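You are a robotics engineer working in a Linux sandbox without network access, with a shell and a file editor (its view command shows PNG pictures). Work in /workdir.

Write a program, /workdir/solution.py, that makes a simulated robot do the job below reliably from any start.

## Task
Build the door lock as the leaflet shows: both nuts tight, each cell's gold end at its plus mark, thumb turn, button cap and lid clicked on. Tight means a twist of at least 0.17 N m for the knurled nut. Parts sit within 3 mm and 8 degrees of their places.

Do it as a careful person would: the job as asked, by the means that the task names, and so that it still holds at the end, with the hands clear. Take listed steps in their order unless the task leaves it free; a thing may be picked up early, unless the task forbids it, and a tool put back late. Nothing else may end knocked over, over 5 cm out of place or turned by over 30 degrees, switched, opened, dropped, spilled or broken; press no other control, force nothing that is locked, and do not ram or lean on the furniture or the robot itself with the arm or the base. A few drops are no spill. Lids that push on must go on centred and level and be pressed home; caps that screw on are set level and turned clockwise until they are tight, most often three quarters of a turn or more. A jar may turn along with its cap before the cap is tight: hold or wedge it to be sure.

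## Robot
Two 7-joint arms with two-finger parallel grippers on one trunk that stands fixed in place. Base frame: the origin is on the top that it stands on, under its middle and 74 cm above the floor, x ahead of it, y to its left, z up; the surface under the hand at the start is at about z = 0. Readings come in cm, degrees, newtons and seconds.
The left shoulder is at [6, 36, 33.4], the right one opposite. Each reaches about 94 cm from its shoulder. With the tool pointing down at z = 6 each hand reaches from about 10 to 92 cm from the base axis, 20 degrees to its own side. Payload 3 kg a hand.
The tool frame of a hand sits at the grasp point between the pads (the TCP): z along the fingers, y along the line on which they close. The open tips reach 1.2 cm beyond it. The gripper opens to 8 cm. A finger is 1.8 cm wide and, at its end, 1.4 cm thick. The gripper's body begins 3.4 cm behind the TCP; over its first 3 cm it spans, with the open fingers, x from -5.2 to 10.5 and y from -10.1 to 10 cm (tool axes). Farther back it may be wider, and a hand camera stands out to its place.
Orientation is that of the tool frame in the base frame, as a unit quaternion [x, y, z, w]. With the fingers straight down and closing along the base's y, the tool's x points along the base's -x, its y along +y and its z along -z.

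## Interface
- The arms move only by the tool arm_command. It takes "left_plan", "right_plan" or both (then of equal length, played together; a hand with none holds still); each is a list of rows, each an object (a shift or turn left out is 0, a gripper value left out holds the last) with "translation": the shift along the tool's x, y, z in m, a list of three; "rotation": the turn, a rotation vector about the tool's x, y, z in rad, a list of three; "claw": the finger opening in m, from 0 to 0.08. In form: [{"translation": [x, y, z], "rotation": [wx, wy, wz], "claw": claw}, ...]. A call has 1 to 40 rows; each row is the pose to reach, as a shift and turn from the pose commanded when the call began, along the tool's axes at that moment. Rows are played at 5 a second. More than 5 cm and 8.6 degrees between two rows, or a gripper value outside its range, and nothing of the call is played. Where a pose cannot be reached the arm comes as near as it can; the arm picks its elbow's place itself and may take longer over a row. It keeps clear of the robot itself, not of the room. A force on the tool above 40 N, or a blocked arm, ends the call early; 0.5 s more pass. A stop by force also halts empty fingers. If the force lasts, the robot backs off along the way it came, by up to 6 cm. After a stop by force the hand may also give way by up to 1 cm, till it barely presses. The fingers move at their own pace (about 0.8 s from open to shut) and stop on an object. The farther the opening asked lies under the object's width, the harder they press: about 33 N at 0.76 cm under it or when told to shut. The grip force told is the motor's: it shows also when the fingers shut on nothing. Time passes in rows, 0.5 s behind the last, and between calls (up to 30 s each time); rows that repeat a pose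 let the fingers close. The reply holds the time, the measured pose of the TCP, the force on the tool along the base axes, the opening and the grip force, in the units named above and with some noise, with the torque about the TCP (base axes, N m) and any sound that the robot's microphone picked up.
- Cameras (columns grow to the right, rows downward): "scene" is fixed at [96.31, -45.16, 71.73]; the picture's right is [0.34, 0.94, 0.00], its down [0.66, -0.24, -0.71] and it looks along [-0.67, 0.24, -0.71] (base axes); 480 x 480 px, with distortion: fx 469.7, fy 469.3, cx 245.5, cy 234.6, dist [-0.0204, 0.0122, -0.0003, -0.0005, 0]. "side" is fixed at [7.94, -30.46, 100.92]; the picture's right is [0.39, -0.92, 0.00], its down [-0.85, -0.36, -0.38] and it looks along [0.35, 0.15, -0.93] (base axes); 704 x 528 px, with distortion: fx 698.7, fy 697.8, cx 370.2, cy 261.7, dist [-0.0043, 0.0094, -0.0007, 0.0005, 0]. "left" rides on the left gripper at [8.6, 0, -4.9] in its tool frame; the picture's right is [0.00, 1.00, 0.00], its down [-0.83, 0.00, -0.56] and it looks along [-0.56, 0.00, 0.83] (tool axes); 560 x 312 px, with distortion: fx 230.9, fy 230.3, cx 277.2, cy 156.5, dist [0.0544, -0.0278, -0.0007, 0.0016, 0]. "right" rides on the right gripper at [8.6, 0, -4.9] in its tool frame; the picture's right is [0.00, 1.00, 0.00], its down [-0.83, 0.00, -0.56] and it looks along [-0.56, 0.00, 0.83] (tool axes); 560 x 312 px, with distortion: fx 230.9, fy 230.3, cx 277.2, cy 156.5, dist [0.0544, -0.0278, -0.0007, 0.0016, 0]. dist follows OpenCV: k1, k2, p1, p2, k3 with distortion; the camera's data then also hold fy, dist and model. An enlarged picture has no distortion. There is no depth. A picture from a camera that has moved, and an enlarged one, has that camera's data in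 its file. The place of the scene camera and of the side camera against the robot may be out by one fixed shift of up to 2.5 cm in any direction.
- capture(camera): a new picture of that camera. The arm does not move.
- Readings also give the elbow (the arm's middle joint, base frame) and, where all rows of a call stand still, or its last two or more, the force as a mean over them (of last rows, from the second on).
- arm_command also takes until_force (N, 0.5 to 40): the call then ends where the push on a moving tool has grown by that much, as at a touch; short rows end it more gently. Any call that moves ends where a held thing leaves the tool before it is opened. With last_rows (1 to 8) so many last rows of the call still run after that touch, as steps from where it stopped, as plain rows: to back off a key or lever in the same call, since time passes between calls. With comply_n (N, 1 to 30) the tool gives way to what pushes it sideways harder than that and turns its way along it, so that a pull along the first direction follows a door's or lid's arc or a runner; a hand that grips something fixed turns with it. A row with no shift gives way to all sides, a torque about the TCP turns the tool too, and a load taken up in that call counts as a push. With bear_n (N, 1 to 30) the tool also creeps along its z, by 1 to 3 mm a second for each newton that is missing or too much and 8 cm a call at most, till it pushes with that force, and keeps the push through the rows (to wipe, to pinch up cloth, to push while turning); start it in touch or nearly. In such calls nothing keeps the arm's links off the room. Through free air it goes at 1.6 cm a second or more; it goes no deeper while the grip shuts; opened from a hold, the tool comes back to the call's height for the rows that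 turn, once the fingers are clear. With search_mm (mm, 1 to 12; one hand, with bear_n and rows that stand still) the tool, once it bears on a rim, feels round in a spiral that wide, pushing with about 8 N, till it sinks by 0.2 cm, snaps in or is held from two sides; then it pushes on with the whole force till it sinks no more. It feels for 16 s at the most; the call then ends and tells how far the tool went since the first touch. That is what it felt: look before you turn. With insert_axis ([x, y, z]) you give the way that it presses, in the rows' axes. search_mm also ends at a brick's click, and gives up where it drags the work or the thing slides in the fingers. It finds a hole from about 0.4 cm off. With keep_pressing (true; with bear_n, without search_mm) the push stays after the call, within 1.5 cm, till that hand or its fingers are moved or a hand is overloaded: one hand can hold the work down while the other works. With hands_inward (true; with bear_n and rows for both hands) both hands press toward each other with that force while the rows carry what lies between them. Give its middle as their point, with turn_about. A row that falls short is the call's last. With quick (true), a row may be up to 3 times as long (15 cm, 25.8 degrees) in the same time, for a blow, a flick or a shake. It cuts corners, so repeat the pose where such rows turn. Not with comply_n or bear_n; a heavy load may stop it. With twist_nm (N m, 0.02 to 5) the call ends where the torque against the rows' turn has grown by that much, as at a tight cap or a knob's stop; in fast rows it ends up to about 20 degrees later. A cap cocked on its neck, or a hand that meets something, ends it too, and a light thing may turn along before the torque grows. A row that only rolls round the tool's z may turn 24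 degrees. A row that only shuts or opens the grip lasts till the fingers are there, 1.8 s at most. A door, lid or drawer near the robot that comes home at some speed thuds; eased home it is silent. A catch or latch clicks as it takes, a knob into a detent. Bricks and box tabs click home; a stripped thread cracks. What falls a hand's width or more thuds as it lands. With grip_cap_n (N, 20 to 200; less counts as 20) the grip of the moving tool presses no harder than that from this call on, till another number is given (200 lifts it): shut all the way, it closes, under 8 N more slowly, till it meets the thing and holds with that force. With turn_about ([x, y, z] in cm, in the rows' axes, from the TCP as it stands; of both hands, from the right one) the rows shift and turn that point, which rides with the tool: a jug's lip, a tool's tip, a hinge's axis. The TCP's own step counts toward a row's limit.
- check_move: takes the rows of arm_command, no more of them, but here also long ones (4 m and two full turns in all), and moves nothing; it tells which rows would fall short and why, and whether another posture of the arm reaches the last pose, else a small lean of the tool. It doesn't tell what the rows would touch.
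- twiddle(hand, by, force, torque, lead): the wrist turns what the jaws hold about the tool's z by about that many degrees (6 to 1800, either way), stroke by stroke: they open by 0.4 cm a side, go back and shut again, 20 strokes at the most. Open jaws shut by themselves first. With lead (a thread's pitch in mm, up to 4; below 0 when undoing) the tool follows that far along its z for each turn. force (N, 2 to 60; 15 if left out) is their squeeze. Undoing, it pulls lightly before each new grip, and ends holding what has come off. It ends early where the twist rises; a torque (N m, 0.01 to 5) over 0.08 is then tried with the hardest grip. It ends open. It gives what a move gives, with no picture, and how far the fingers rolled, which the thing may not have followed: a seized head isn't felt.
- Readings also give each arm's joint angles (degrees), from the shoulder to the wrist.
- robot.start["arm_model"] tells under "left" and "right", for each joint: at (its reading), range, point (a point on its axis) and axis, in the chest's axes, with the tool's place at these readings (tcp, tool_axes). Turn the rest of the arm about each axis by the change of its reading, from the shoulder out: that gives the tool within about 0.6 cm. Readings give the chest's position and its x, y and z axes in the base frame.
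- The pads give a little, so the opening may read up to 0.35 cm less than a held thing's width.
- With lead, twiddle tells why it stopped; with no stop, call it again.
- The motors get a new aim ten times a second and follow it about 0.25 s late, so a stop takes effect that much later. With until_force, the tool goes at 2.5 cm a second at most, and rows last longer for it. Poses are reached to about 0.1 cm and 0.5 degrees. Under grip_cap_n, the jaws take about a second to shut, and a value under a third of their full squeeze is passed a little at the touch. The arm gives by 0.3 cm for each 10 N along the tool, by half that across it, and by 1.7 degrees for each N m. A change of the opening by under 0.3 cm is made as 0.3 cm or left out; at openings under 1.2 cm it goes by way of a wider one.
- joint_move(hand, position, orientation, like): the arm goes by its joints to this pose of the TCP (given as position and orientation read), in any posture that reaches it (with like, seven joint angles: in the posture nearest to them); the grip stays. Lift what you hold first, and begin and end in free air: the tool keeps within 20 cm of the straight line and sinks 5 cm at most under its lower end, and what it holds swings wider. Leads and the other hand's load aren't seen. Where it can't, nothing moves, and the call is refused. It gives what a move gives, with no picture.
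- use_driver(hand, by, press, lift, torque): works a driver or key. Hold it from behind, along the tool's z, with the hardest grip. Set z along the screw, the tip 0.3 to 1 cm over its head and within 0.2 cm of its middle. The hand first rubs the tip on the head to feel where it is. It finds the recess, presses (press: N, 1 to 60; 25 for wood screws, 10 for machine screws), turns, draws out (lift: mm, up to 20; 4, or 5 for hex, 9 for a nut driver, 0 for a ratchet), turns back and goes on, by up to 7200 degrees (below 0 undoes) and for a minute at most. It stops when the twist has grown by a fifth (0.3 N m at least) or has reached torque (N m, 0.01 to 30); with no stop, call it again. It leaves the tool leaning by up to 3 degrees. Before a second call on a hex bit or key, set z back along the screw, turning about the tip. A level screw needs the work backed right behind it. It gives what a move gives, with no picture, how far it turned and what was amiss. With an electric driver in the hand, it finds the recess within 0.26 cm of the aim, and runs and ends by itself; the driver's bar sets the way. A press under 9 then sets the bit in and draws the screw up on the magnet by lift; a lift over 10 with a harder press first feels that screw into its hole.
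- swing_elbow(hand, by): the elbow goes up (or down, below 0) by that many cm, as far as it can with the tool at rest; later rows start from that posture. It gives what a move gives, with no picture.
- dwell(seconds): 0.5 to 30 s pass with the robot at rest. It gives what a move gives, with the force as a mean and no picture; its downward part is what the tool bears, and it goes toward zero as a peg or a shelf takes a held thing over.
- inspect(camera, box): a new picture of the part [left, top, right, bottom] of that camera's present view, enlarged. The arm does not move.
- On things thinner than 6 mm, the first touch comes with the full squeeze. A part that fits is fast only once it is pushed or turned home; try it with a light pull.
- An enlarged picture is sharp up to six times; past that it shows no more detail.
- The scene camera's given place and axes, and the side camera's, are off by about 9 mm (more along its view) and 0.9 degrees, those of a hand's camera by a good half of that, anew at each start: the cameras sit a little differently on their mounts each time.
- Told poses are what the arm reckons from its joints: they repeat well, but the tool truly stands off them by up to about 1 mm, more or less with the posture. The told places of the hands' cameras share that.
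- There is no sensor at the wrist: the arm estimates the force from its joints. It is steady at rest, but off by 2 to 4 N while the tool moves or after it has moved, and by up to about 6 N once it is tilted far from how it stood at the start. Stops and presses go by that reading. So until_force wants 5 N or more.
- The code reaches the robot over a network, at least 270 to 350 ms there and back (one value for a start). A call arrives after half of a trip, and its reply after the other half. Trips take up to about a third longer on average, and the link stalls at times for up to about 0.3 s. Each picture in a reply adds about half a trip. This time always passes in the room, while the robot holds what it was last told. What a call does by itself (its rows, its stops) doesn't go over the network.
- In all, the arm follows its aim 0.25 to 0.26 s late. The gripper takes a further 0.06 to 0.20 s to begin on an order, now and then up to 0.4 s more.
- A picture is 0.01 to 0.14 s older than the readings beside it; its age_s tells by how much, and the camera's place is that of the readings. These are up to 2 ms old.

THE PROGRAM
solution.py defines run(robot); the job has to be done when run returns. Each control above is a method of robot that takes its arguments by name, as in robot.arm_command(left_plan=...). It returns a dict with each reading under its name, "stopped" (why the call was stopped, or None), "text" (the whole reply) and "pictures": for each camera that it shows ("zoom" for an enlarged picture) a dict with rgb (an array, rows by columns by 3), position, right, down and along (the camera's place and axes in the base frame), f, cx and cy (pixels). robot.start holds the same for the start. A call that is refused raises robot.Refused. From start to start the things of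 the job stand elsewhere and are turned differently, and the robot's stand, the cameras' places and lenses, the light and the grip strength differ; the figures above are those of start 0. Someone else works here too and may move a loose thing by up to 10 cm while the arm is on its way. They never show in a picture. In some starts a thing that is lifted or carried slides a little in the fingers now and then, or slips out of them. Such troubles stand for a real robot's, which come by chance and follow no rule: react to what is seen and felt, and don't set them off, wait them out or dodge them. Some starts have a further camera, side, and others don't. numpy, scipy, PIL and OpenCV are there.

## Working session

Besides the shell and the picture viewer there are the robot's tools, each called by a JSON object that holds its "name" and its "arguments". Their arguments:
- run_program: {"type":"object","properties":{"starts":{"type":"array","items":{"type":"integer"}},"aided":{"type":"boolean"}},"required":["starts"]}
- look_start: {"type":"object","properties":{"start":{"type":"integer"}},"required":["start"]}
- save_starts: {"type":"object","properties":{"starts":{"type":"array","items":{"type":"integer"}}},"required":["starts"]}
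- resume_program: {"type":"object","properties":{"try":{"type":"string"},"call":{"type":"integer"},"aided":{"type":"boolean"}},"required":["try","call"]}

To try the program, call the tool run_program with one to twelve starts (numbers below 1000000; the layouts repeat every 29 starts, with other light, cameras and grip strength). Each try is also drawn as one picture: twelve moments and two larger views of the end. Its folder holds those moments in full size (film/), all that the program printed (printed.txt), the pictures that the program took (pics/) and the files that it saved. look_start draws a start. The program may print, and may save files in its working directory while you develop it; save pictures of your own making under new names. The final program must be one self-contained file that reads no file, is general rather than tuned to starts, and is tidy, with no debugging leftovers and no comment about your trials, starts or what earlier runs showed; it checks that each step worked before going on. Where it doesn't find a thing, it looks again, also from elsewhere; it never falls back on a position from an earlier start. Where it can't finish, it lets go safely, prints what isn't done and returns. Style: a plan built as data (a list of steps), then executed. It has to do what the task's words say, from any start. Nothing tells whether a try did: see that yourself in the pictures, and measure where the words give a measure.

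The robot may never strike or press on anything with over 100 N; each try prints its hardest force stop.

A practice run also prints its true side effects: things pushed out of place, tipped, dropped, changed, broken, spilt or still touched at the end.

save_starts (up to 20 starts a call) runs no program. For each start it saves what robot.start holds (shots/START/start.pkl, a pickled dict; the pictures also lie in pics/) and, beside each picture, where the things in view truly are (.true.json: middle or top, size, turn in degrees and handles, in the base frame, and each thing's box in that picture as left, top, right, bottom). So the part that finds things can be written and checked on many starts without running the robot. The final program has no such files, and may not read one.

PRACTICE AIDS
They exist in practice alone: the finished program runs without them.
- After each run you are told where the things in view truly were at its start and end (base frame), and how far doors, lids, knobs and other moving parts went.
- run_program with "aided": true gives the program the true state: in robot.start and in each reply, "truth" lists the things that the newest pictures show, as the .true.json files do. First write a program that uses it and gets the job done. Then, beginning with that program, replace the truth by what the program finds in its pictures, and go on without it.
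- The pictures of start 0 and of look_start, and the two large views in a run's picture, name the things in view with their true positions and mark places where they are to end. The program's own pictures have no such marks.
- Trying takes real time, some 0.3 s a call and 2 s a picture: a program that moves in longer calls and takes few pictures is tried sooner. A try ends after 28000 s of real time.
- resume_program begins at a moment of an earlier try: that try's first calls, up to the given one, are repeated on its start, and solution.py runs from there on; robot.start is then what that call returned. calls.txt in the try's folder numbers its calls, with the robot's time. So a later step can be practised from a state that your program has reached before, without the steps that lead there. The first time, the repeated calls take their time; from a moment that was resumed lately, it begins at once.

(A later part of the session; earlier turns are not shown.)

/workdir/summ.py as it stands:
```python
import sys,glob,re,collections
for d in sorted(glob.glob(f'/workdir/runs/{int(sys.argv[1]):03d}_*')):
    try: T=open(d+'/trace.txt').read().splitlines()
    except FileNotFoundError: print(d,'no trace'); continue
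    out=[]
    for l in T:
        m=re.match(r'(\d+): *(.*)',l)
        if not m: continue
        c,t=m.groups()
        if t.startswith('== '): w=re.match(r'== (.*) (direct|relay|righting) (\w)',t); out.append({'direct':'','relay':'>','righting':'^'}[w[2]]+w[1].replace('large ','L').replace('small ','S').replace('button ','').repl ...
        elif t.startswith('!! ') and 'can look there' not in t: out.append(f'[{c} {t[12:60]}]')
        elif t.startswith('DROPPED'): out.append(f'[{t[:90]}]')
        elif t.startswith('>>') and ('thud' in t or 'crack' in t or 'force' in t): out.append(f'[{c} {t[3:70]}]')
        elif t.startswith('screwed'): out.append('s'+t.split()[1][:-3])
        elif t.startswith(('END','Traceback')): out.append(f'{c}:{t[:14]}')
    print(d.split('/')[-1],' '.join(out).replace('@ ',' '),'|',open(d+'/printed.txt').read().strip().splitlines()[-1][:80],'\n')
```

{"name": "run_program", "arguments": {"starts": [9,22,11,8,15,16,18,27,28,10,13,20], "aided": true}}

```text
start 9: the program ran to its end; ended at 1923 s after 983 calls; force stops 0; side effects: none; picture: runs/033_start9/film.png
truly, at the start (base frame, cm): dead bolt middle [27.5, -40.6, 0.7], turned -133.0 degrees; round buzzer middle [13.1, -20.5, 0.7], turned -55.0 degrees; worm motor middle [15.5, 9.2, 0.9], turned 116.0 degrees; large gear middle [23.9, 9.0, 0.8], turned -119.0 degrees; small gear middle [36.5, 10.5, 0.8], turned -128.0 degrees; circuit board middle [51.1, 11.7, 0.8], turned 135.0 degrees; lock cover middle [41.7, -58.7, 2.3], turned 71.0 degrees; teal cell middle [22.8, -3.9, 0.7], turned -77.0 degrees; teal cell middle [35.9, 1.5, 0.7], turned -13.0 degrees; teal cell middle [47.1, -5.0, 0.7], turned 18.0 degrees; teal cell middle [35.5, -12.7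, 0.7], turned 118.0 degrees; knurled nut middle [19.7, -46.7, 0.7], turned -59.0 degrees; knurled nut middle [37.3, -40.8, 0.7], turned 101.0 degrees; thumb turn middle [46.7, -36.1, 1.1], turned -53.0 degrees; red button cap middle [19.6, -35.3, 0.6], turned 76.0 degrees; battery lid middle [40.2, -26.2, 1.6], turned -136.0 degrees
truly, at the end (base frame, cm): dead bolt middle [23.1, -27.5, 2.3], turned -90.0 degrees; round buzzer middle [29.8, -25.6, 2.3], turned 166.0 degrees; worm motor middle [28.7, -21.0, 2.5], turned -90.0 degrees; large gear middle [26.5, -23.0, 3.0], turned 52.0 degrees; small gear middle [27.2, -25.9, 3.0], turned -174.0 degrees; circuit board middle [22.3, -20.1, 3.0], turned -90.0 degrees; lock cover middle [25.5, -23.1, 3.9], turned -90.0 degrees; teal cell middle [25.5, -15.2, 2.3], turned 90.0 degrees; teal cell middle [25.5, -9.8, 2.3], turned -89.0 degrees; teal cell middle [25.5, -11.7, 2.3], turned 90.0 degrees; teal cell middle [25.5, -13.4, 2.3], turned -89.0 degrees; knurled nut middle [26.0, -18.1, 5.7], turned 99.0 degrees; knurled nut middle [29.5, -28.1, 5.7], turned -5.0 degrees; thumb turn middle [26.5, -23.0, 7.3], turned -90.0 degrees; red button cap middle [21.9, -19.6, 5.6], turned 154.0 degrees; battery lid middle [25.5, -12.5, 3.2], turned -90.0 degrees
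The lock is built.

start 22: the program ran to its end; ended at 2620 s after 1265 calls; force stops 0; side effects: none; picture: runs/033_start22/film.png
truly, at the start (base frame, cm): dead bolt middle [4.7, -24.1, 0.7], turned -167.0 degrees; round buzzer middle [44.3, -38.3, 0.7], turned 130.0 degrees; worm motor middle [33.2, 17.1, 0.9], turned -162.0 degrees; large gear middle [16.3, -25.2, 0.8], turned 17.0 degrees; small gear middle [41.5, 16.1, 0.8], turned 8.0 degrees; circuit board middle [28.6, 3.5, 0.8], turned -10.0 degrees; lock cover middle [35.1, -55.0, 2.3], turned -94.0 degrees; teal cell middle [39.8, -2.0, 1.2], turned -93.0 degrees; teal cell middle [46.5, -5.6, 0.7], turned 11.0 degrees; teal cell middle [39.4, -9.6, 1.2], turned -93.0 degrees; teal cell middle [46.3, -12.7, 0.7], turned 9.0 degrees; knurled nut middle [36.4, -36.1, 0.7], turned -73.0 degrees; knurled nut middle [13.0, -57.7, 0.7], turned -46.0 degrees; thumb turn middle [42.4, -44.0, 1.1], turned 168.0 degrees; red button cap middle [39.6, -30.5, 0.6], turned 0.0 degrees; battery lid middle [43.5, -22.9, 1.6], turned -108.0 degrees
truly, at the end (base frame, cm): dead bolt middle [23.2, -27.5, 2.3], turned -90.0 degrees; round buzzer middle [29.7, -25.5, 2.3], turned 18.0 degrees; worm motor middle [28.7, -20.9, 2.5], turned -90.0 degrees; large gear middle [26.5, -23.0, 3.0], turned -78.0 degrees; small gear middle [27.2, -25.9, 3.0], turned 8.0 degrees; circuit board middle [22.3, -20.1, 3.0], turned -90.0 degrees; lock cover middle [25.5, -23.1, 3.9], turned -90.0 degrees; teal cell middle [25.6, -15.2, 2.3], turned -91.0 degrees; teal cell middle [25.6, -11.6, 2.3], turned 90.0 degrees; teal cell middle [25.5, -9.8, 2.3], turned -89.0 degrees; teal cell middle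 [25.5, -13.4, 2.3], turned -90.0 degrees; knurled nut middle [29.5, -28.1, 5.7], turned 101.0 degrees; knurled nut middle [26.0, -18.1, 5.7], turned -149.0 degrees; thumb turn middle [26.5, -23.0, 7.3], turned -90.0 degrees; red button cap middle [22.0, -19.6, 5.6], turned 153.0 degrees; battery lid middle [25.5, -12.5, 3.2], turned -90.0 degrees
Trouble with the cell: the left arm was stopped on its way.
Trouble with the cell: the hand met something.
Trouble with the cell: there is no room for the fingers.
Trouble with the cell: the hand met something.
Trouble with the cell: the hand met something.
Trouble with the cell: there is no room for the fingers.
Trouble with the cell: there is no room for the fingers.
Trouble with the button cap: the left hand did not get where it was sent.
The lock is built.

start 11: the program ran to its end; ended at 1845 s after 1026 calls; force stops 0; side effects: none; picture: runs/033_start11/film.png
truly, at the start (base frame, cm): dead bolt middle [10.0, -21.0, 0.7], turned -33.0 degrees; round buzzer middle [22.7, 1.7, 0.7], turned 96.0 degrees; worm motor middle [23.9, -3.2, 0.9], turned 13.0 degrees; large gear middle [29.7, 25.7, 0.8], turned -165.0 degrees; small gear middle [27.9, 6.8, 0.8], turned 99.0 degrees; circuit board middle [35.3, 8.2, 0.8], turned 139.0 degrees; lock cover middle [53.2, -51.5, 2.3], turned -122.0 degrees; teal cell middle [47.0, 0.8, 0.7], turned -81.0 degrees; teal cell middle [38.5, -6.3, 1.2], turned -77.0 degrees; teal cell middle [36.1, -13.1, 0.7], turned -152.0 degrees; teal cell middle [47.1, -13.7, 0.7], turned -148.0 degrees; knurled nut middle [19.7, -39.0, 0.7], turned -42.0 degrees; knurled nut middle [36.7, -51.3, 0.7], turned -21.0 degrees; thumb turn middle [48.3, -37.8, 1.1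], turned -1.0 degrees; red button cap middle [37.7, -30.4, 0.6], turned -90.0 degrees; battery lid middle [41.3, -22.4, 1.6], turned -175.0 degrees
truly, at the end (base frame, cm): dead bolt middle [23.0, -27.4, 2.3], turned -90.0 degrees; round buzzer middle [29.7, -25.5, 2.3], turned 53.0 degrees; worm motor middle [28.7, -20.9, 2.5], turned -90.0 degrees; large gear middle [26.5, -23.0, 3.0], turned -161.0 degrees; small gear middle [27.2, -25.9, 3.0], turned -5.0 degrees; circuit board middle [22.3, -20.1, 3.0], turned -90.0 degrees; lock cover middle [25.5, -23.1, 3.9], turned -90.0 degrees; teal cell middle [25.6, -15.2, 2.3], turned 89.0 degrees; teal cell middle [25.5, -9.8, 2.3], turned -90.0 degrees; teal cell middle [25.5, -13.4, 2.3], turned -90.0 degrees; teal cell middle [25.6, -11.6, 2.3], turned 90.0 degrees; knurled nut middle [29.5, -28.1, 5.7], turned 10.0 degrees; knurled nut middle [26.0, -18.1, 5.7], turned 125.0 degrees; thumb turn middle [26.5, -23.0, 7.3], turned -90.0 degrees; red button cap middle [21.9, -19.6, 5.6], turned 54.0 degrees; battery lid middle [25.5, -12.5, 3.2], turned 90.0 degrees
Trouble with the cover: the right hand did not get where it was sent.
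Trouble with the nut: the left arm was stopped on its way.
Trouble with the nut: it does not lie as it did.
The lock is built.

start 8: the program ran to its end; ended at 1539 s after 824 calls; force stops 2, the hardest at 40 N; side effects: none; picture: runs/033_start8/film.png
truly, at the start (base frame, cm): dead bolt middle [36.0, 4.2, 0.7], turned -16.0 degrees; round buzzer middle [24.2, 2.6, 0.7], turned -96.0 degrees; worm motor middle [26.0, 36.2, 0.9], turned -33.0 degrees; large gear middle [51.2, 46.1, 0.8], turned 149.0 degrees; small gear middle [39.8, 37.0, 0.8], turned 121.0 degrees; circuit board middle [70.8, 37.2, 0.8], turned 158.0 degrees; lock cover middle [19.1, 18.9, 2.3], turned -157.0 degrees; teal cell middle [56.3, 43.0, 0.7], turned 149.0 degrees; teal cell middle [63.9, 21.5, 0.7], turned 122.0 degrees; teal cell middle [48.4, 37.7, 0.7], turned -133.0 degrees; teal cell middle [59.7, 16.5, 0.7], turned 19.0 degrees; knurled nut middle [28.9, 7.8, 0.7], turned -87.0 degrees; knurled nut middle [25.5, -10.3, 0.7], turned 136.0 degrees; thumb turn middle [28.3, -1.3, 1.1], turned 120.0 degrees; red button cap middle [52.0, 8.1, 0.6], turned -104.0 degrees; battery lid middle [48.2, 13.9, 1.6], turned -136.0 degrees
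truly, at the end (base frame, cm): dead bolt middle [32.3, 20.8, 2.3], turned -135.0 degrees; round buzzer middle [38.3, 17.4, 2.3], turned 111.0 degrees; worm motor middle [40.9, 21.5, 2.5], turned -135.0 degrees; large gear middle [37.8, 21.6, 3.0], turned -60.0 degrees; small gear middle [36.2, 19.0, 3.0], turned 91.0 degrees; circuit board middle [36.9, 26.7, 3.0], turned -135.0 degrees; lock cover middle [37.0, 22.3, 3.9], turned -135.0 degrees; teal cell middle [46.5, 31.6, 2.3], turned -135.0 degrees; teal cell middle [44.0, 29.1, 2.3], turned -135.0 degrees; teal cell middle [45.2, 30.3, 2.3], turned 44.0 degrees; teal cell middle [42.6, 27.8, 2.3], turned 46.0 degrees; knurled nut middle [40.9, 25.4, 5.7], turned -17.0 degrees; knurled nut middle [36.3, 15.8, 5.7], turned 13.0 degrees; thumb turn middle [37.8, 21.6, 7.3], turned -135.0 degrees; red button cap middle [37.0, 27.3, 5.6], turned 150.0 degrees; battery lid middle [44.5, 29.7, 3.2], turned 45.0 degrees
Trouble with the small gear: the hand met something.
The lock is built.

start 15: the program ran to its end; ended at 1850 s after 921 calls; force stops 0; side effects: none; picture: runs/033_start15/film.png
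truly, at the start (base frame, cm): dead bolt middle [23.3, -25.7, 0.7], turned -38.0 degrees; round buzzer middle [57.9, -21.5, 0.7], turned -158.0 degrees; worm motor middle [19.6, 2.7, 0.9], turned -68.0 degrees; large gear middle [5.7, 12.7, 0.8], turned 160.0 degrees; small gear middle [11.5, -24.6, 0.8], turned 108.0 degrees; circuit board middle [15.8, -15.6, 0.8], turned 58.0 degrees; lock cover middle [75.5, -20.4, 2.3], turned 20.0 degrees; teal cell middle [17.3, 11.0, 0.7], turned 14.0 degrees; teal cell middle [26.1, 10.2, 0.7], turned -8.0 degrees; teal cell middle [37.3, 7.7, 0.7], turned 172.0 degrees; teal cell middle [40.6, 4.2, 0.7], turned -36.0 degrees; knurled nut middle [47.6, -38.3, 0.7], turned 65.0 degrees; knurled nut middle [58.5, -46.3, 0.7], turned 125.0 degrees; thumb turn middle [49.7, -17.5, 1.1], turned 98.0 degrees; red button cap middle [57.8, -11.5, 0.6], turned 138.0 degrees; battery lid middle [45.4, -8.0, 1.6], turned -33.0 degrees
truly, at the end (base frame, cm): dead bolt middle [35.6, -24.2, 2.3], turned -45.0 degrees; round buzzer middle [39.1, -18.3, 2.3], turned 115.0 degrees; worm motor middle [35.1, -15.7, 2.5], turned -45.0 degrees; large gear middle [35.0, -18.8, 3.0], turned 97.0 degrees; small gear middle [37.6, -20.3, 3.0], turned -139.0 degrees; circuit board middle [29.9, -19.6, 3.0], turned -45.0 degrees; lock cover middle [34.4, -19.4, 3.9], turned -45.0 degrees; teal cell middle [28.8, -14.0, 2.3], turned 135.0 degrees; teal cell middle [27.5, -12.7, 2.3], turned -45.0 degrees; teal cell middle [25.0, -10.2, 2.3], turned -45.0 degrees; teal cell middle [26.2, -11.4, 2.3], turned 135.0 degrees; knurled nut middle [31.2, -15.6, 5.7], turned 98.0 degrees; knurled nut middle [40.7, -20.2, 5.7], turned -95.0 degrees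; thumb turn middle [35.0, -18.7, 7.3], turned -45.0 degrees; red button cap middle [29.4, -19.5, 5.6], turned 69.0 degrees; battery lid middle [26.9, -12.0, 3.2], turned 135.0 degrees
Trouble with the cell: the right hand did not get where it was sent.
The lock is built.

start 16: the program ran to its end; ended at 3972 s after 2015 calls; force stops 1, the hardest at 40 N; side effects: none; picture: runs/033_start16/film.png
truly, at the start (base frame, cm): dead bolt middle [22.6, 16.9, 0.7], turned 93.0 degrees; round buzzer middle [44.2, 15.8, 0.7], turned -15.0 degrees; worm motor middle [40.3, 51.1, 0.9], turned -20.0 degrees; large gear middle [65.4, 33.0, 0.8], turned -76.0 degrees; small gear middle [54.9, 35.7, 0.8], turned -67.0 degrees; circuit board middle [67.2, 48.2, 0.8], turned -146.0 degrees; lock cover middle [15.9, -6.6, 2.3], turned 40.0 degrees; teal cell middle [68.4, 24.6, 0.7], turned 173.0 degrees; teal cell middle [61.6, 17.7, 0.7], turned 13.0 degrees; teal cell middle [57.2, 15.7, 0.7], turned 37.0 degrees; teal cell middle [51.7, 20.4, 1.2], turned -126.0 degrees; knurled nut middle [23.8, 7.6, 0.7], turned -59.0 degrees; knurled nut middle [32.5, 5.9, 0.7], turned -121.0 degrees; thumb turn middle [40.6, -3.6, 1.1], turned 59.0 degrees; red button cap middle [44.0, 2.5, 0.6], turned 13.0 degrees; battery lid middle [50.8, 9.3, 1.6], turned -42.0 degrees
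truly, at the end (base frame, cm): dead bolt middle [32.3, 20.8, 2.3], turned -135.0 degrees; round buzzer middle [38.3, 17.4, 2.3], turned -151.0 degrees; worm motor middle [40.8, 21.5, 2.5], turned -135.0 degrees; large gear middle [37.8, 21.6, 3.0], turned 79.0 degrees; small gear middle [36.3, 19.0, 3.0], turned 38.0 degrees; circuit board middle [36.9, 26.6, 3.0], turned -135.0 degrees; lock cover middle [37.1, 22.1, 3.9], turned -135.0 degrees; teal cell middle [46.5, 31.6, 2.3], turned -136.0 degrees; teal cell middle [42.7, 27.8, 2.3], turned 45.0 degrees; teal cell middle [45.3, 30.3, 2.3], turned 44.0 degrees; teal cell middle [44.0, 29.0, 2.3], turned -135.0 degrees; knurled nut middle [38.0, 24.5, 6.0], turned 110.0 degrees; knurled nut middle [40.9, 25.4, 5.7], turned 34.0 degrees; thumb turn middle [40.6, -3.6, 1.1], turned 59.0 degrees; red button cap middle [44.0, 2.5, 0.6], turned 13.0 degrees; battery lid middle [50.8, 9.3, 1.6], turned -42.0 degrees
Trouble with the nut: the right hand did not get where it was sent.
Trouble with the nut: the right arm was stopped on its way.
Trouble with the nut: it does not go into its seat.
Trouble with the nut: it does not go into its seat.
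Trouble with the nut: it does not lie as it did.
Trouble with the nut: it does not lie as it did.
Trouble with the nut: it does not lie as it did.
Trouble with the nut: it is not under the hand.
Trouble with the nut: it does not lie as it did.
Trouble with the nut: it does not lie as it did.
Trouble with the nut: it does not lie as it did.
Trouble with the nut: it does not lie as it did.
Trouble with the nut: it does not lie as it did.
Trouble with the nut: it does not lie as it did.
Trouble with the nut: it does not lie as it did.
Trouble with the nut: it does not lie as it did.
Trouble with the nut: it does not lie as it did.
Trouble with the nut: it does not lie as it did.
Trouble with the nut: it does not lie as it did.
Trouble with the nut: it does not lie as it did.
Trouble with the nut: it does not lie as it did.
Trouble with the nut: it does not lie as it did.
Trouble with the nut: it does not lie as it did.
Trouble with the nut: it does not lie as it did.
Stopped: the nut could not be fitted.
Not done: nut, button cap, thumb turn, lid

start 18: the program ran to its end; ended at 1595 s after 792 calls; force stops 0; side effects: none; picture: runs/033_start18/film.png
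truly, at the start (base frame, cm): dead bolt middle [29.7, 38.1, 0.7], turned 179.0 degrees; round buzzer middle [33.0, 11.9, 0.7], turned -72.0 degrees; worm motor middle [81.1, 37.3, 0.9], turned -48.0 degrees; large gear middle [46.4, 44.9, 0.8], turned -80.0 degrees; small gear middle [46.6, 19.5, 0.8], turned 14.0 degrees; circuit board middle [69.8, 39.0, 0.8], turned -56.0 degrees; lock cover middle [25.5, -3.1, 2.3], turned 113.0 degrees; teal cell middle [70.1, 26.6, 0.7], turned 25.0 degrees; teal cell middle [57.9, 34.3, 0.7], turned -166.0 degrees; teal cell middle [56.9, 22.3, 1.2], turned -135.0 degrees; teal cell middle [54.3, 19.6, 1.2], turned -135.0 degrees; knurled nut middle [20.1, 10.5, 0.7], turned 176.0 degrees; knurled nut middle [28.4, 14.6, 0.7], turned 153.0 degrees; thumb turn middle [34.7, 7.2, 1.1], turned -47.0 degrees; red button cap middle [40.2, 7.9, 0.6], turned -109.0 degrees; battery lid middle [49.5, 11.8, 1.6], turned -121.0 degrees
truly, at the end (base frame, cm): dead bolt middle [32.2, 20.8, 2.3], turned -135.0 degrees; round buzzer middle [38.3, 17.4, 2.3], turned 65.0 degrees; worm motor middle [40.9, 21.5, 2.5], turned -134.0 degrees; large gear middle [37.8, 21.6, 3.0], turned -172.0 degrees; small gear middle [36.3, 19.0, 3.0], turned -23.0 degrees; circuit board middle [36.9, 26.6, 3.0], turned -135.0 degrees; lock cover middle [37.1, 22.2, 3.9], turned -135.0 degrees; teal cell middle [42.7, 27.8, 2.3], turned 45.0 degrees; teal cell middle [46.4, 31.6, 2.3], turned -135.0 degrees; teal cell middle [43.9, 29.1, 2.3], turned -136.0 degrees; teal cell middle [45.2, 30.3, 2.3], turned 46.0 degrees; knurled nut middle [36.3, 15.8, 5.7], turned 10.0 degrees; knurled nut middle [40.9, 25.4, 5.7], turned -157.0 degrees; thumb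 turn middle [37.8, 21.6, 7.3], turned 45.0 degrees; red button cap middle [37.0, 27.2, 5.6], turned 36.0 degrees; battery lid middle [44.5, 29.7, 3.2], turned 45.0 degrees
Trouble with the board: the left hand did not get where it was sent.
The lock is built.

start 27: the program ran to its end; ended at 1602 s after 852 calls; force stops 0; side effects: none; picture: runs/033_start27/film.png
truly, at the start (base frame, cm): dead bolt middle [47.7, -47.7, 0.7], turned 58.0 degrees; round buzzer middle [56.4, -24.4, 0.7], turned 9.0 degrees; worm motor middle [42.7, 0.0, 0.9], turned 146.0 degrees; large gear middle [23.6, 11.8, 0.8], turned -46.0 degrees; small gear middle [25.7, -24.7, 0.8], turned 153.0 degrees; circuit board middle [16.9, 22.1, 0.8], turned 21.0 degrees; lock cover middle [67.0, -29.1, 2.3], turned -168.0 degrees; teal cell middle [19.8, 2.2, 0.7], turned 121.0 degrees; teal cell middle [32.4, 2.5, 1.2], turned -40.0 degrees; teal cell middle [37.6, 8.5, 0.7], turned -173.0 degrees; teal cell middle [36.2, -7.8, 0.7], turned -94.0 degrees; knurled nut middle [26.9, -39.9, 0.7], turned -132.0 degrees; knurled nut middle [44.8, -33.9, 0.7], turned 21.0 degrees; thumb turn middle [59.1, -17.4, 1.1], turned 14.0 degrees; red button cap middle [44.8, -13.5, 0.6], turned -106.0 degrees; battery lid middle [49.0, -7.0, 1.6], turned 46.0 degrees
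truly, at the end (base frame, cm): dead bolt middle [35.8, -24.3, 2.3], turned -45.0 degrees; round buzzer middle [39.2, -18.3, 2.3], turned -81.0 degrees; worm motor middle [35.1, -15.7, 2.5], turned -45.0 degrees; large gear middle [35.0, -18.7, 3.0], turned 11.0 degrees; small gear middle [37.6, -20.3, 3.0], turned -25.0 degrees; circuit board middle [30.0, -19.7, 3.0], turned -45.0 degrees; lock cover middle [34.3, -19.5, 3.9], turned -45.0 degrees; teal cell middle [27.5, -12.7, 2.3], turned -45.0 degrees; teal cell middle [24.9, -10.2, 2.3], turned -45.0 degrees; teal cell middle [26.3, -11.4, 2.3], turned 135.0 degrees; teal cell middle [28.9, -13.9, 2.3], turned 135.0 degrees; knurled nut middle [31.2, -15.6, 5.7], turned 5.0 degrees; knurled nut middle [40.7, -20.2, 5.7], turned 3.0 degrees; thumb turn middle [35.0, -18.7, 7.3], turned -45.0 degrees; red button cap middle [29.3, -19.5, 5.6], turned 1.0 degrees; battery lid middle [26.9, -12.0, 3.2], turned -45.0 degrees
The lock is built.

start 28: the program ran to its end; ended at 0 s after 0 calls; force stops 0; side effects: none; picture: runs/033_start28/film.png
truly, at the start (base frame, cm): dead bolt middle [11.8, -20.5, 0.7], turned -121.0 degrees; round buzzer middle [22.9, -44.9, 0.7], turned -160.0 degrees; worm motor middle [27.0, -5.3, 0.9], turned -30.0 degrees; large gear middle [40.7, 6.6, 0.8], turned 57.0 degrees; small gear middle [51.5, 0.6, 0.8], turned -179.0 degrees; circuit board middle [41.1, -0.6, 0.8], turned -157.0 degrees; lock cover middle [45.3, -64.2, 2.3], turned 84.0 degrees; teal cell middle [41.5, -12.5, 0.7], turned -171.0 degrees; teal cell middle [50.6, -9.8, 0.7], turned -31.0 degrees; teal cell middle [51.4, -20.5, 0.7], turned -81.0 degrees; teal cell middle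 [44.6, -18.3, 1.2], turned -83.0 degrees; knurled nut middle [32.8, -49.0, 0.7], turned -153.0 degrees; knurled nut middle [17.6, -55.5, 0.7], turned 59.0 degrees; thumb turn middle [38.0, -50.3, 1.1], turned -92.0 degrees; red button cap middle [39.2, -29.3, 0.6], turned 129.0 degrees; battery lid middle [47.6, -30.3, 1.6], turned 26.0 degrees
truly, at the end (base frame, cm): dead bolt middle [11.8, -20.5, 0.7], turned -121.0 degrees; round buzzer middle [22.9, -44.9, 0.7], turned -160.0 degrees; worm motor middle [27.0, -5.3, 0.9], turned -30.0 degrees; large gear middle [40.7, 6.6, 0.8], turned 57.0 degrees; small gear middle [51.5, 0.6, 0.8], turned -179.0 degrees; circuit board middle [41.1, -0.6, 0.8], turned -157.0 degrees; lock cover middle [45.3, -64.2, 2.3], turned 84.0 degrees; teal cell middle [41.5, -12.5, 0.7], turned -171.0 degrees; teal cell middle [50.6, -9.8, 0.7], turned -31.0 degrees; teal cell middle [51.4, -20.5, 0.7], turned -81.0 degrees; teal cell middle [44.6, -18.3, 1.2], turned -83.0 degrees; knurled nut middle [32.8, -49.0, 0.7], turned -153.0 degrees; knurled nut middle [17.6, -55.5, 0.7], turned 59.0 degrees; thumb turn middle [38.0, -50.3, 1.1], turned -92.0 degrees; red button cap middle [39.2, -29.3, 0.6], turned 129.0 degrees; battery lid middle [47.6, -30.3, 1.6], turned 26.0 degrees
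CRASH OLDS), key=cost)
  File "solution.py", line 431, in cost
    gaps = cdist(centres, sphere_centres(hand, q[None])[0]).reshape(len(theirs), -1).min(1)
           ~~~~~~~~~~~~~~~~~~~~~~~~~~~~~~~~~~~~~~~~~~~~~~~~~~~~~~~~^^^^^^^^^^^^^^^^^
ValueError: cannot reshape array of size 0 into shape (0,newaxis)

start 10: the program ran to its end; ended at 1489 s after 696 calls; force stops 0; side effects: none; picture: runs/033_start10/film.png
truly, at the start (base frame, cm): dead bolt middle [25.4, -39.6, 0.7], turned -78.0 degrees; worm motor middle [27.7, -0.8, 0.9], turned 57.0 degrees; large gear middle [20.8, 13.5, 0.8], turned 75.0 degrees; small gear middle [13.3, -17.1, 0.8], turned 130.0 degrees; circuit board middle [51.5, 6.6, 0.8], turned 58.0 degrees; lock cover middle [42.9, -59.7, 2.3], turned 139.0 degrees; teal cell middle [35.7, 4.4, 0.7], turned 154.0 degrees; teal cell middle [37.1, 12.6, 0.7], turned -101.0 degrees; teal cell middle [45.5, -1.1, 0.7], turned 71.0 degrees; teal cell middle [38.1, -17.8, 0.7], turned 97.0 degrees; knurled nut middle [41.7, -32.1, 0.7], turned -46.0 degrees; knurled nut middle [31.1, -53.5, 0.7], turned -101.0 degrees; thumb turn middle [41.3, -41.8, 1.1], turned 30.0 degrees; red button cap middle [38.8, -36.9, 0.6], turned -33.0 degrees; battery lid middle [39.5, -25.1, 1.6], turned -178.0 degrees; leaflet middle [60.4, -21.7, 13.3], turned -92.0 degrees
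truly, at the end (base frame, cm): dead bolt middle [23.1, -27.4, 2.3], turned -90.0 degrees; round buzzer middle [29.8, -25.6, 2.3], turned -136.0 degrees; worm motor middle [28.4, -22.9, 2.5], turned -95.0 degrees; large gear middle [20.8, 13.5, 0.8], turned 75.0 degrees; small gear middle [13.3, -17.1, 0.8], turned 130.0 degrees; circuit board middle [22.2, -20.2, 3.0], turned -90.0 degrees; lock cover middle [42.9, -59.7, 2.3], turned 139.0 degrees; teal cell middle [25.5, -9.8, 2.3], turned -90.0 degrees; teal cell middle [25.6, -11.6, 2.3], turned 89.0 degrees; teal cell middle [25.5, -13.4, 2.3], turned -89.0 degrees; teal cell middle [25.5, -15.2, 2.3], turned -92.0 degrees; knurled nut middle [41.7, -32.1, 0.7], turned -46.0 degrees; knurled nut middle [31.1, -53.5, 0.7], turned -101.0 degrees; thumb turn middle [41.3, -41.8, 1.1], turned 30.0 degrees; red button cap middle [38.8, -36.9, 0.6], turned -33.0 degrees; battery lid middle [39.5, -25.1, 1.6], turned -178.0 degrees
Trouble with the cell: it is not under the hand.
Trouble with the board: the right arm was stopped on its way.
Trouble with the motor: the left hand did not get where it was sent.
Stopped: no hand can take the motor.
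Not done: motor, large gear, small gear, cover, nut, nut, button cap, thumb turn, lid

start 13: the program ran to its end; ended at 2200 s after 1057 calls; force stops 0; side effects: none; picture: runs/033_start13/film.png
truly, at the start (base frame, cm): dead bolt middle [43.8, -28.0, 0.7], turned -36.0 degrees; round buzzer middle [47.1, -18.4, 0.7], turned -60.0 degrees; worm motor middle [15.5, 4.1, 0.9], turned 95.0 degrees; large gear middle [23.3, 13.1, 0.8], turned -159.0 degrees; small gear middle [19.4, -7.2, 0.8], turned -81.0 degrees; circuit board middle [17.5, -23.6, 0.8], turned 102.0 degrees; lock cover middle [72.0, -22.2, 2.3], turned 119.0 degrees; teal cell middle [24.7, -0.1, 0.7], turned -43.0 degrees; teal cell middle [37.8, 7.6, 0.7], turned -93.0 degrees; teal cell middle [47.3, -0.9, 0.7], turned 81.0 degrees; teal cell middle [37.0, -2.3, 1.2], turned -45.0 degrees; knurled nut middle [47.3, -37.8, 0.7], turned -47.0 degrees; knurled nut middle [56.0, -33.4, 0.7], turned -110.0 degrees; thumb turn middle [54.8, -17.6, 1.1], turned -109.0 degrees; red button cap middle [53.3, -7.4, 0.6], turned -48.0 degrees; battery lid middle [42.7, -8.8, 1.6], turned -42.0 degrees
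truly, at the end (base frame, cm): dead bolt middle [35.7, -24.2, 2.3], turned -45.0 degrees; round buzzer middle [39.1, -18.3, 2.3], turned 5.0 degrees; worm motor middle [15.5, 4.1, 0.9], turned 95.0 degrees; large gear middle [23.3, 13.1, 0.8], turned -159.0 degrees; small gear middle [19.4, -7.2, 0.8], turned -81.0 degrees; circuit board middle [33.4, -22.2, 3.7], turned -83.0 degrees; lock cover middle [72.0, -22.2, 2.3], turned 119.0 degrees; teal cell middle [26.3, -11.4, 2.3], turned 135.0 degrees; teal cell middle [28.8, -13.9, 2.3], turned 135.0 degrees; teal cell middle [27.5, -12.7, 2.3], turned 135.0 degrees; teal cell middle [24.9, -10.2, 2.3], turned -44.0 degrees; knurled nut middle [47.3, -37.8, 0.7], turned -47.0 degrees; knurled nut middle [56.0, -33.4, 0.7], turned -110.0 degrees; thumb turn middle [54.8, -17.6, 1.1], turned -109.0 degrees; red button cap middle [53.3, -7.4, 0.6], turned -48.0 degrees; battery lid middle [42.7, -8.8, 1.6], turned -42.0 degrees
Trouble with the cell: the left hand did not get where it was sent.
Trouble with the cell: the left hand did not get where it was sent.
Trouble with the cell: the hand met something.
Trouble with the cell: the hand met something.
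Trouble with the cell: the hand met something.
Trouble with the cell: the hand met something.
Trouble with the cell: the hand met something.
Trouble with the board: it does not lie as it did.
Trouble with the board: the left arm was stopped on its way.
Stopped: the board is not to be found.
Not done: board, motor, large gear, small gear, cover, nut, nut, button cap, thumb turn, lid

start 20: the program ran to its end; ended at 1818 s after 933 calls; force stops 0; side effects: none; picture: runs/033_start20/film.png
truly, at the start (base frame, cm): dead bolt middle [23.2, -23.8, 0.7], turned 21.0 degrees; round buzzer middle [51.7, -21.9, 0.7], turned 42.0 degrees; worm motor middle [13.2, 21.5, 0.9], turned 119.0 degrees; large gear middle [48.4, -18.0, 0.8], turned 163.0 degrees; small gear middle [34.9, -8.0, 0.8], turned -180.0 degrees; circuit board middle [11.9, -1.1, 0.8], turned 72.0 degrees; lock cover middle [67.2, -25.1, 2.3], turned -86.0 degrees; teal cell middle [20.5, 5.9, 0.7], turned 176.0 degrees; teal cell middle [25.7, 11.2, 0.7], turned 123.0 degrees; teal cell middle [30.8, -2.3, 0.7], turned -174.0 degrees; teal cell middle [42.5, 0.8, 0.7], turned -54.0 degrees; knurled nut middle [51.3, -26.8, 0.7], turned -114.0 degrees; knurled nut middle [42.3, -49.8, 0.7], turned -122.0 degrees; thumb turn middle [53.6, -14.4, 1.1], turned -156.0 degrees; red button cap middle [42.7, -32.0, 0.6], turned -153.0 degrees; battery lid middle [45.5, -6.4, 1.6], turned -48.0 degrees
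truly, at the end (base frame, cm): dead bolt middle [35.7, -24.2, 2.3], turned -45.0 degrees; round buzzer middle [39.1, -18.3, 2.3], turned 19.0 degrees; worm motor middle [35.1, -15.7, 2.5], turned -44.0 degrees; large gear middle [35.0, -18.8, 3.0], turned -162.0 degrees; small gear middle [37.5, -20.3, 3.0], turned -33.0 degrees; circuit board middle [30.0, -19.7, 3.0], turned -45.0 degrees; lock cover middle [34.4, -19.5, 3.9], turned -45.0 degrees; teal cell middle [27.5, -12.7, 2.3], turned -45.0 degrees; teal cell middle [28.8, -13.9, 2.3], turned 135.0 degrees; teal cell middle [26.2, -11.4, 2.3], turned 135.0 degrees; teal cell middle [24.9, -10.2, 2.3], turned -45.0 degrees; knurled nut middle [31.2, -15.6, 5.7], turned -115.0 degrees; knurled nut middle [40.7, -20.2, 5.7], turned 133.0 degrees; thumb turn middle [35.0, -18.7, 7.3], turned 135.0 degrees; red button cap middle [29.4, -19.6, 5.6], turned 42.0 degrees; battery lid middle [26.9, -12.0, 3.2], turned -45.0 degrees
Trouble with the cell: the hand met something.
Trouble with the cell: the hand met something.
Trouble with the board: it does not lie as it did.
The lock is built.
```

```bash
cd /workdir; ls -ld --time-style=full-iso runs/033_* | awk '{print $7}' | sort | tail -1; python summ.py 33 | sed -E 's/\[[0-9]+ arm_command snap[^]]*\]//g; s/arm_command|joint_move//g; s/did not get where it was sent/DNG/g; s/it does not lie as it did/NLIE/g; s/the hand met something/MET/g; s/stopped on its way/STOP/g; s/there is no room for the fingers/NOROOM/g' | cut -c1-1100 | grep -v '^$'
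```

```text
12:43:21.799683077
033_start10 cell cell cell [148 it is not under the hand] >cell cell >cell cell >buzzer buzzer >bolt bolt >board [377  thud stopped (right hand): the held thing left the tool;] [377 the right arm was STOP] [DROPPED board [37.41 8.47 13.11] [([38.4, 8.9, 0.0], 0)]] board motor [422 the left hand DNG stop] [DROPPED motor [28.71 -19.85 7.78] [([28.5, -21.8, 1.6], 14)]] [518 no free way for the left arm] [616  was refused: it found no way there; n] 695:END cpu 340.68 | Not done: motor, large gear, small gear, cover, nut, nut, button cap, thumb turn 
033_start11 >nut cell cell cell >cell cell buzzer >bolt bolt board >motor motor >Lgear Lgear Sgear >cover [417 the right hand DNG sto] [DROPPED cover [54.15 -52.00 11.81] [([53.3, -51.6, 0.0], 0)]] >cover cover nut [486  thud stopped (left hand): the held thing left the tool; ] [486 the left arm was STOP] [DROPPED nut [43.22 13.13 12.73] [([43.2, 14.2, 0.0], 0), ([36.7, -51.3, 0.0], 0)]] >nut nut s2217 ^nut@777 [787 NLIE] nut s2069 cap  >turn turn  lid  1026:END cpu 73.61 | The lock is built. 
033_start13 cell cell cell [200  thud stopped in row 9 (left hand): the held thing left ] [200 the left hand DNG hear] [DROPPED cell [47.31 -1.00 12.74] [([26.3, -11.4, 1.6], 11), ([37.8, 7.6, 0.0], 0), ([50.3,] >cell [218  thud stopped in row 9 (left hand): the held thing left ] [218 the left hand DNG hear] [DROPPED cell [37.65 4.38 13.28] [([26.3, -11.4, 1.6], 11), ([35.7, 4.5, 0.0], 16), ([50.3,] >cell [238 MET stopped in row 6 (right h] >cell [252 MET stopped in row 6 (left ha] >cell [262 MET stopped in row 6 (left ha] >cell [276 MET stopped in row 6 (right h] >cell [285 MET stopped in row 6 (right h] >cell cell >cell cell buzzer bolt >board board [455 NLIE] board [467 the left arm was STOP] [DROPPED board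 [33.39 -22.39 13.15] [([33.4, -22.2, 2.9], 0)]] [490  was refused: it found no way there; n] [503 no free way for the left arm] [536  was refused: it found no way there; n] [536  was refused: it found no way there; n] [611 no free way for the left arm] [614 no free way for the left arm] [624 no free way for the left arm] [758  was refused: it found no way there; n] [758  was re
033_start15 >Sgear >cell cell >cell cell >cell cell >cell [300 the right hand DNG sto] [DROPPED cell [17.46 10.94 12.44] [([17.4, 11.0, 0.0], 0), ([27.5, -12.7, 1.6], 33), ([25.0] >cell cell buzzer bolt board motor Lgear Sgear cover >nut nut s2189 nut s2300 cap  >turn turn  lid  921:END cpu 73.93 | The lock is built. 
033_start16 [6 the leaflet is not in view] cell >cell cell >cell cell [172  None stopped in row 13 (left hand): the force on the to] >cell cell buzzer bolt >board board motor Lgear Sgear cover nut [429 the right hand DNG sto] [DROPPED nut [32.40 5.91 11.80] [([23.8, 7.6, 0.0], 0), ([31.3, 12.8, 0.3], 90)]] nut [484 the right arm was STOP] [DROPPED nut [38.86 24.60 12.64] [([39.0, 25.4, 5.3], 90), ([31.3, 12.8, 0.3], 90)]] [614  was refused: it found no way there; n] [639 no free way for the right arm] ^nut@639 [672  was refused: it found no way there; n] [672  was refused: it found no way there; n] [689  was refused: it found no way there; n] ^nut@767 [867  was refused: it found no way there; n] nut [949 it does not go into its seat] nut [1005 it does not go into its seat] nut s2276 ^nut@1312 [1320 NLIE] ^nut@1324 [1330 NLIE] ^nut@1334 [1338 NLIE] ^nut@1341 [1348 it is not under the hand] ^nut@1352 [1356 NLIE] ^nut@1360 [1365 NLIE] ^nut@1369 [1373 NLIE] [1417  was refused: it found no way there; n] ^nut@1438 [1447 NLIE] ^nut@1527 [1532 NLIE] ^nut@1535 [1539 NLIE] [1570  was refused: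 
033_start18 cell cell cell >cell cell >buzzer buzzer bolt >board [289 the left hand DNG stop] [DROPPED board [69.61 38.90 9.94] [([69.8, 39.0, 0.0], 0)]] >board board motor Lgear >Sgear Sgear cover nut s2155 nut s2222 cap  turn  lid  792:END cpu 91.49 | The lock is built. 
033_start20 [5 the leaflet is not in view] [73  was refused: it found no way there; n] [105  was refused: it found no way there; n] [143  was refused: it found no way there; n] >cell cell >cell [224 MET stopped in row 6 (left ha] >cell [233 MET stopped in row 5 (left ha] >cell cell >cell cell >cell cell buzzer bolt >board board [461 NLIE] board motor Lgear Sgear cover nut s2159 nut s2213 cap  turn  lid  930:END cpu 89.16 | The lock is built. 
033_start22 [150  was refused: it found no way there; n] [167 no free way for the left arm] >bolt >Lgear [237 it lies askew in the fingers] >nut cell cell [311  thud stopped (left hand): the held thing left the tool; ] [311 the left arm was STOP] [DROPPED cell [39.38 -2.42 12.60] [([36.9, 3.3, 0.0], 161), ([46.5, -5.6, 0.0], 0), ([25.5,] cell cell >cell [390 MET stopped in row 6 (right h] >cell [414 NOROOM] >cell [444 MET stopped in row 6 (right h] >cell [467 MET stopped in row 6 (left ha] >cell [483 NOROOM] >cell [506 NOROOM] >cell cell >buzzer buzzer bolt board >motor motor Lgear Sgear >cover cover nut s2154 nut s2326 cap [1071 the left hand DNG stop] [DROPPED button cap [39.47 -30.54 12.32] [([35.9, -28.5, 0.0], 180)]] ^cap@1078 ^cap@1106 >cap cap  >turn turn  lid  1264:END cpu 229.77 | The lock is built. 
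033_start27 cell cell cell >cell cell buzzer >bolt bolt >board board motor Lgear Sgear cover >nut nut s2192 nut s2796 cap  turn  lid  852:END cpu 63.47 | The lock is built. 
033_start28 0:Traceback (mos 0:END cpu 0.55 | ValueError: cannot reshape array of size 0 into shape (0,newaxis) 
033_start8 [5 the base is not in view] cell cell cell >cell cell [240  None stopped in row 18 (right hand): the force on the t] buzzer bolt >board board motor Lgear Sgear [390  None stopped in row 6 (left hand): the force on the too] [390 MET stops so far: 2, the hard] Sgear cover nut s2383 nut s2304 cap  turn  lid  824:END cpu 65.01 | The lock is built. 
033_start9 >nut >cap cell cell >cell cell >cell cell >buzzer buzzer >bolt bolt >board board >motor motor >Lgear Lgear Sgear >cover cover nut s2170 >nut nut s2283 cap  >turn turn  lid  983:END cpu 89.21 | The lock is built. 
```

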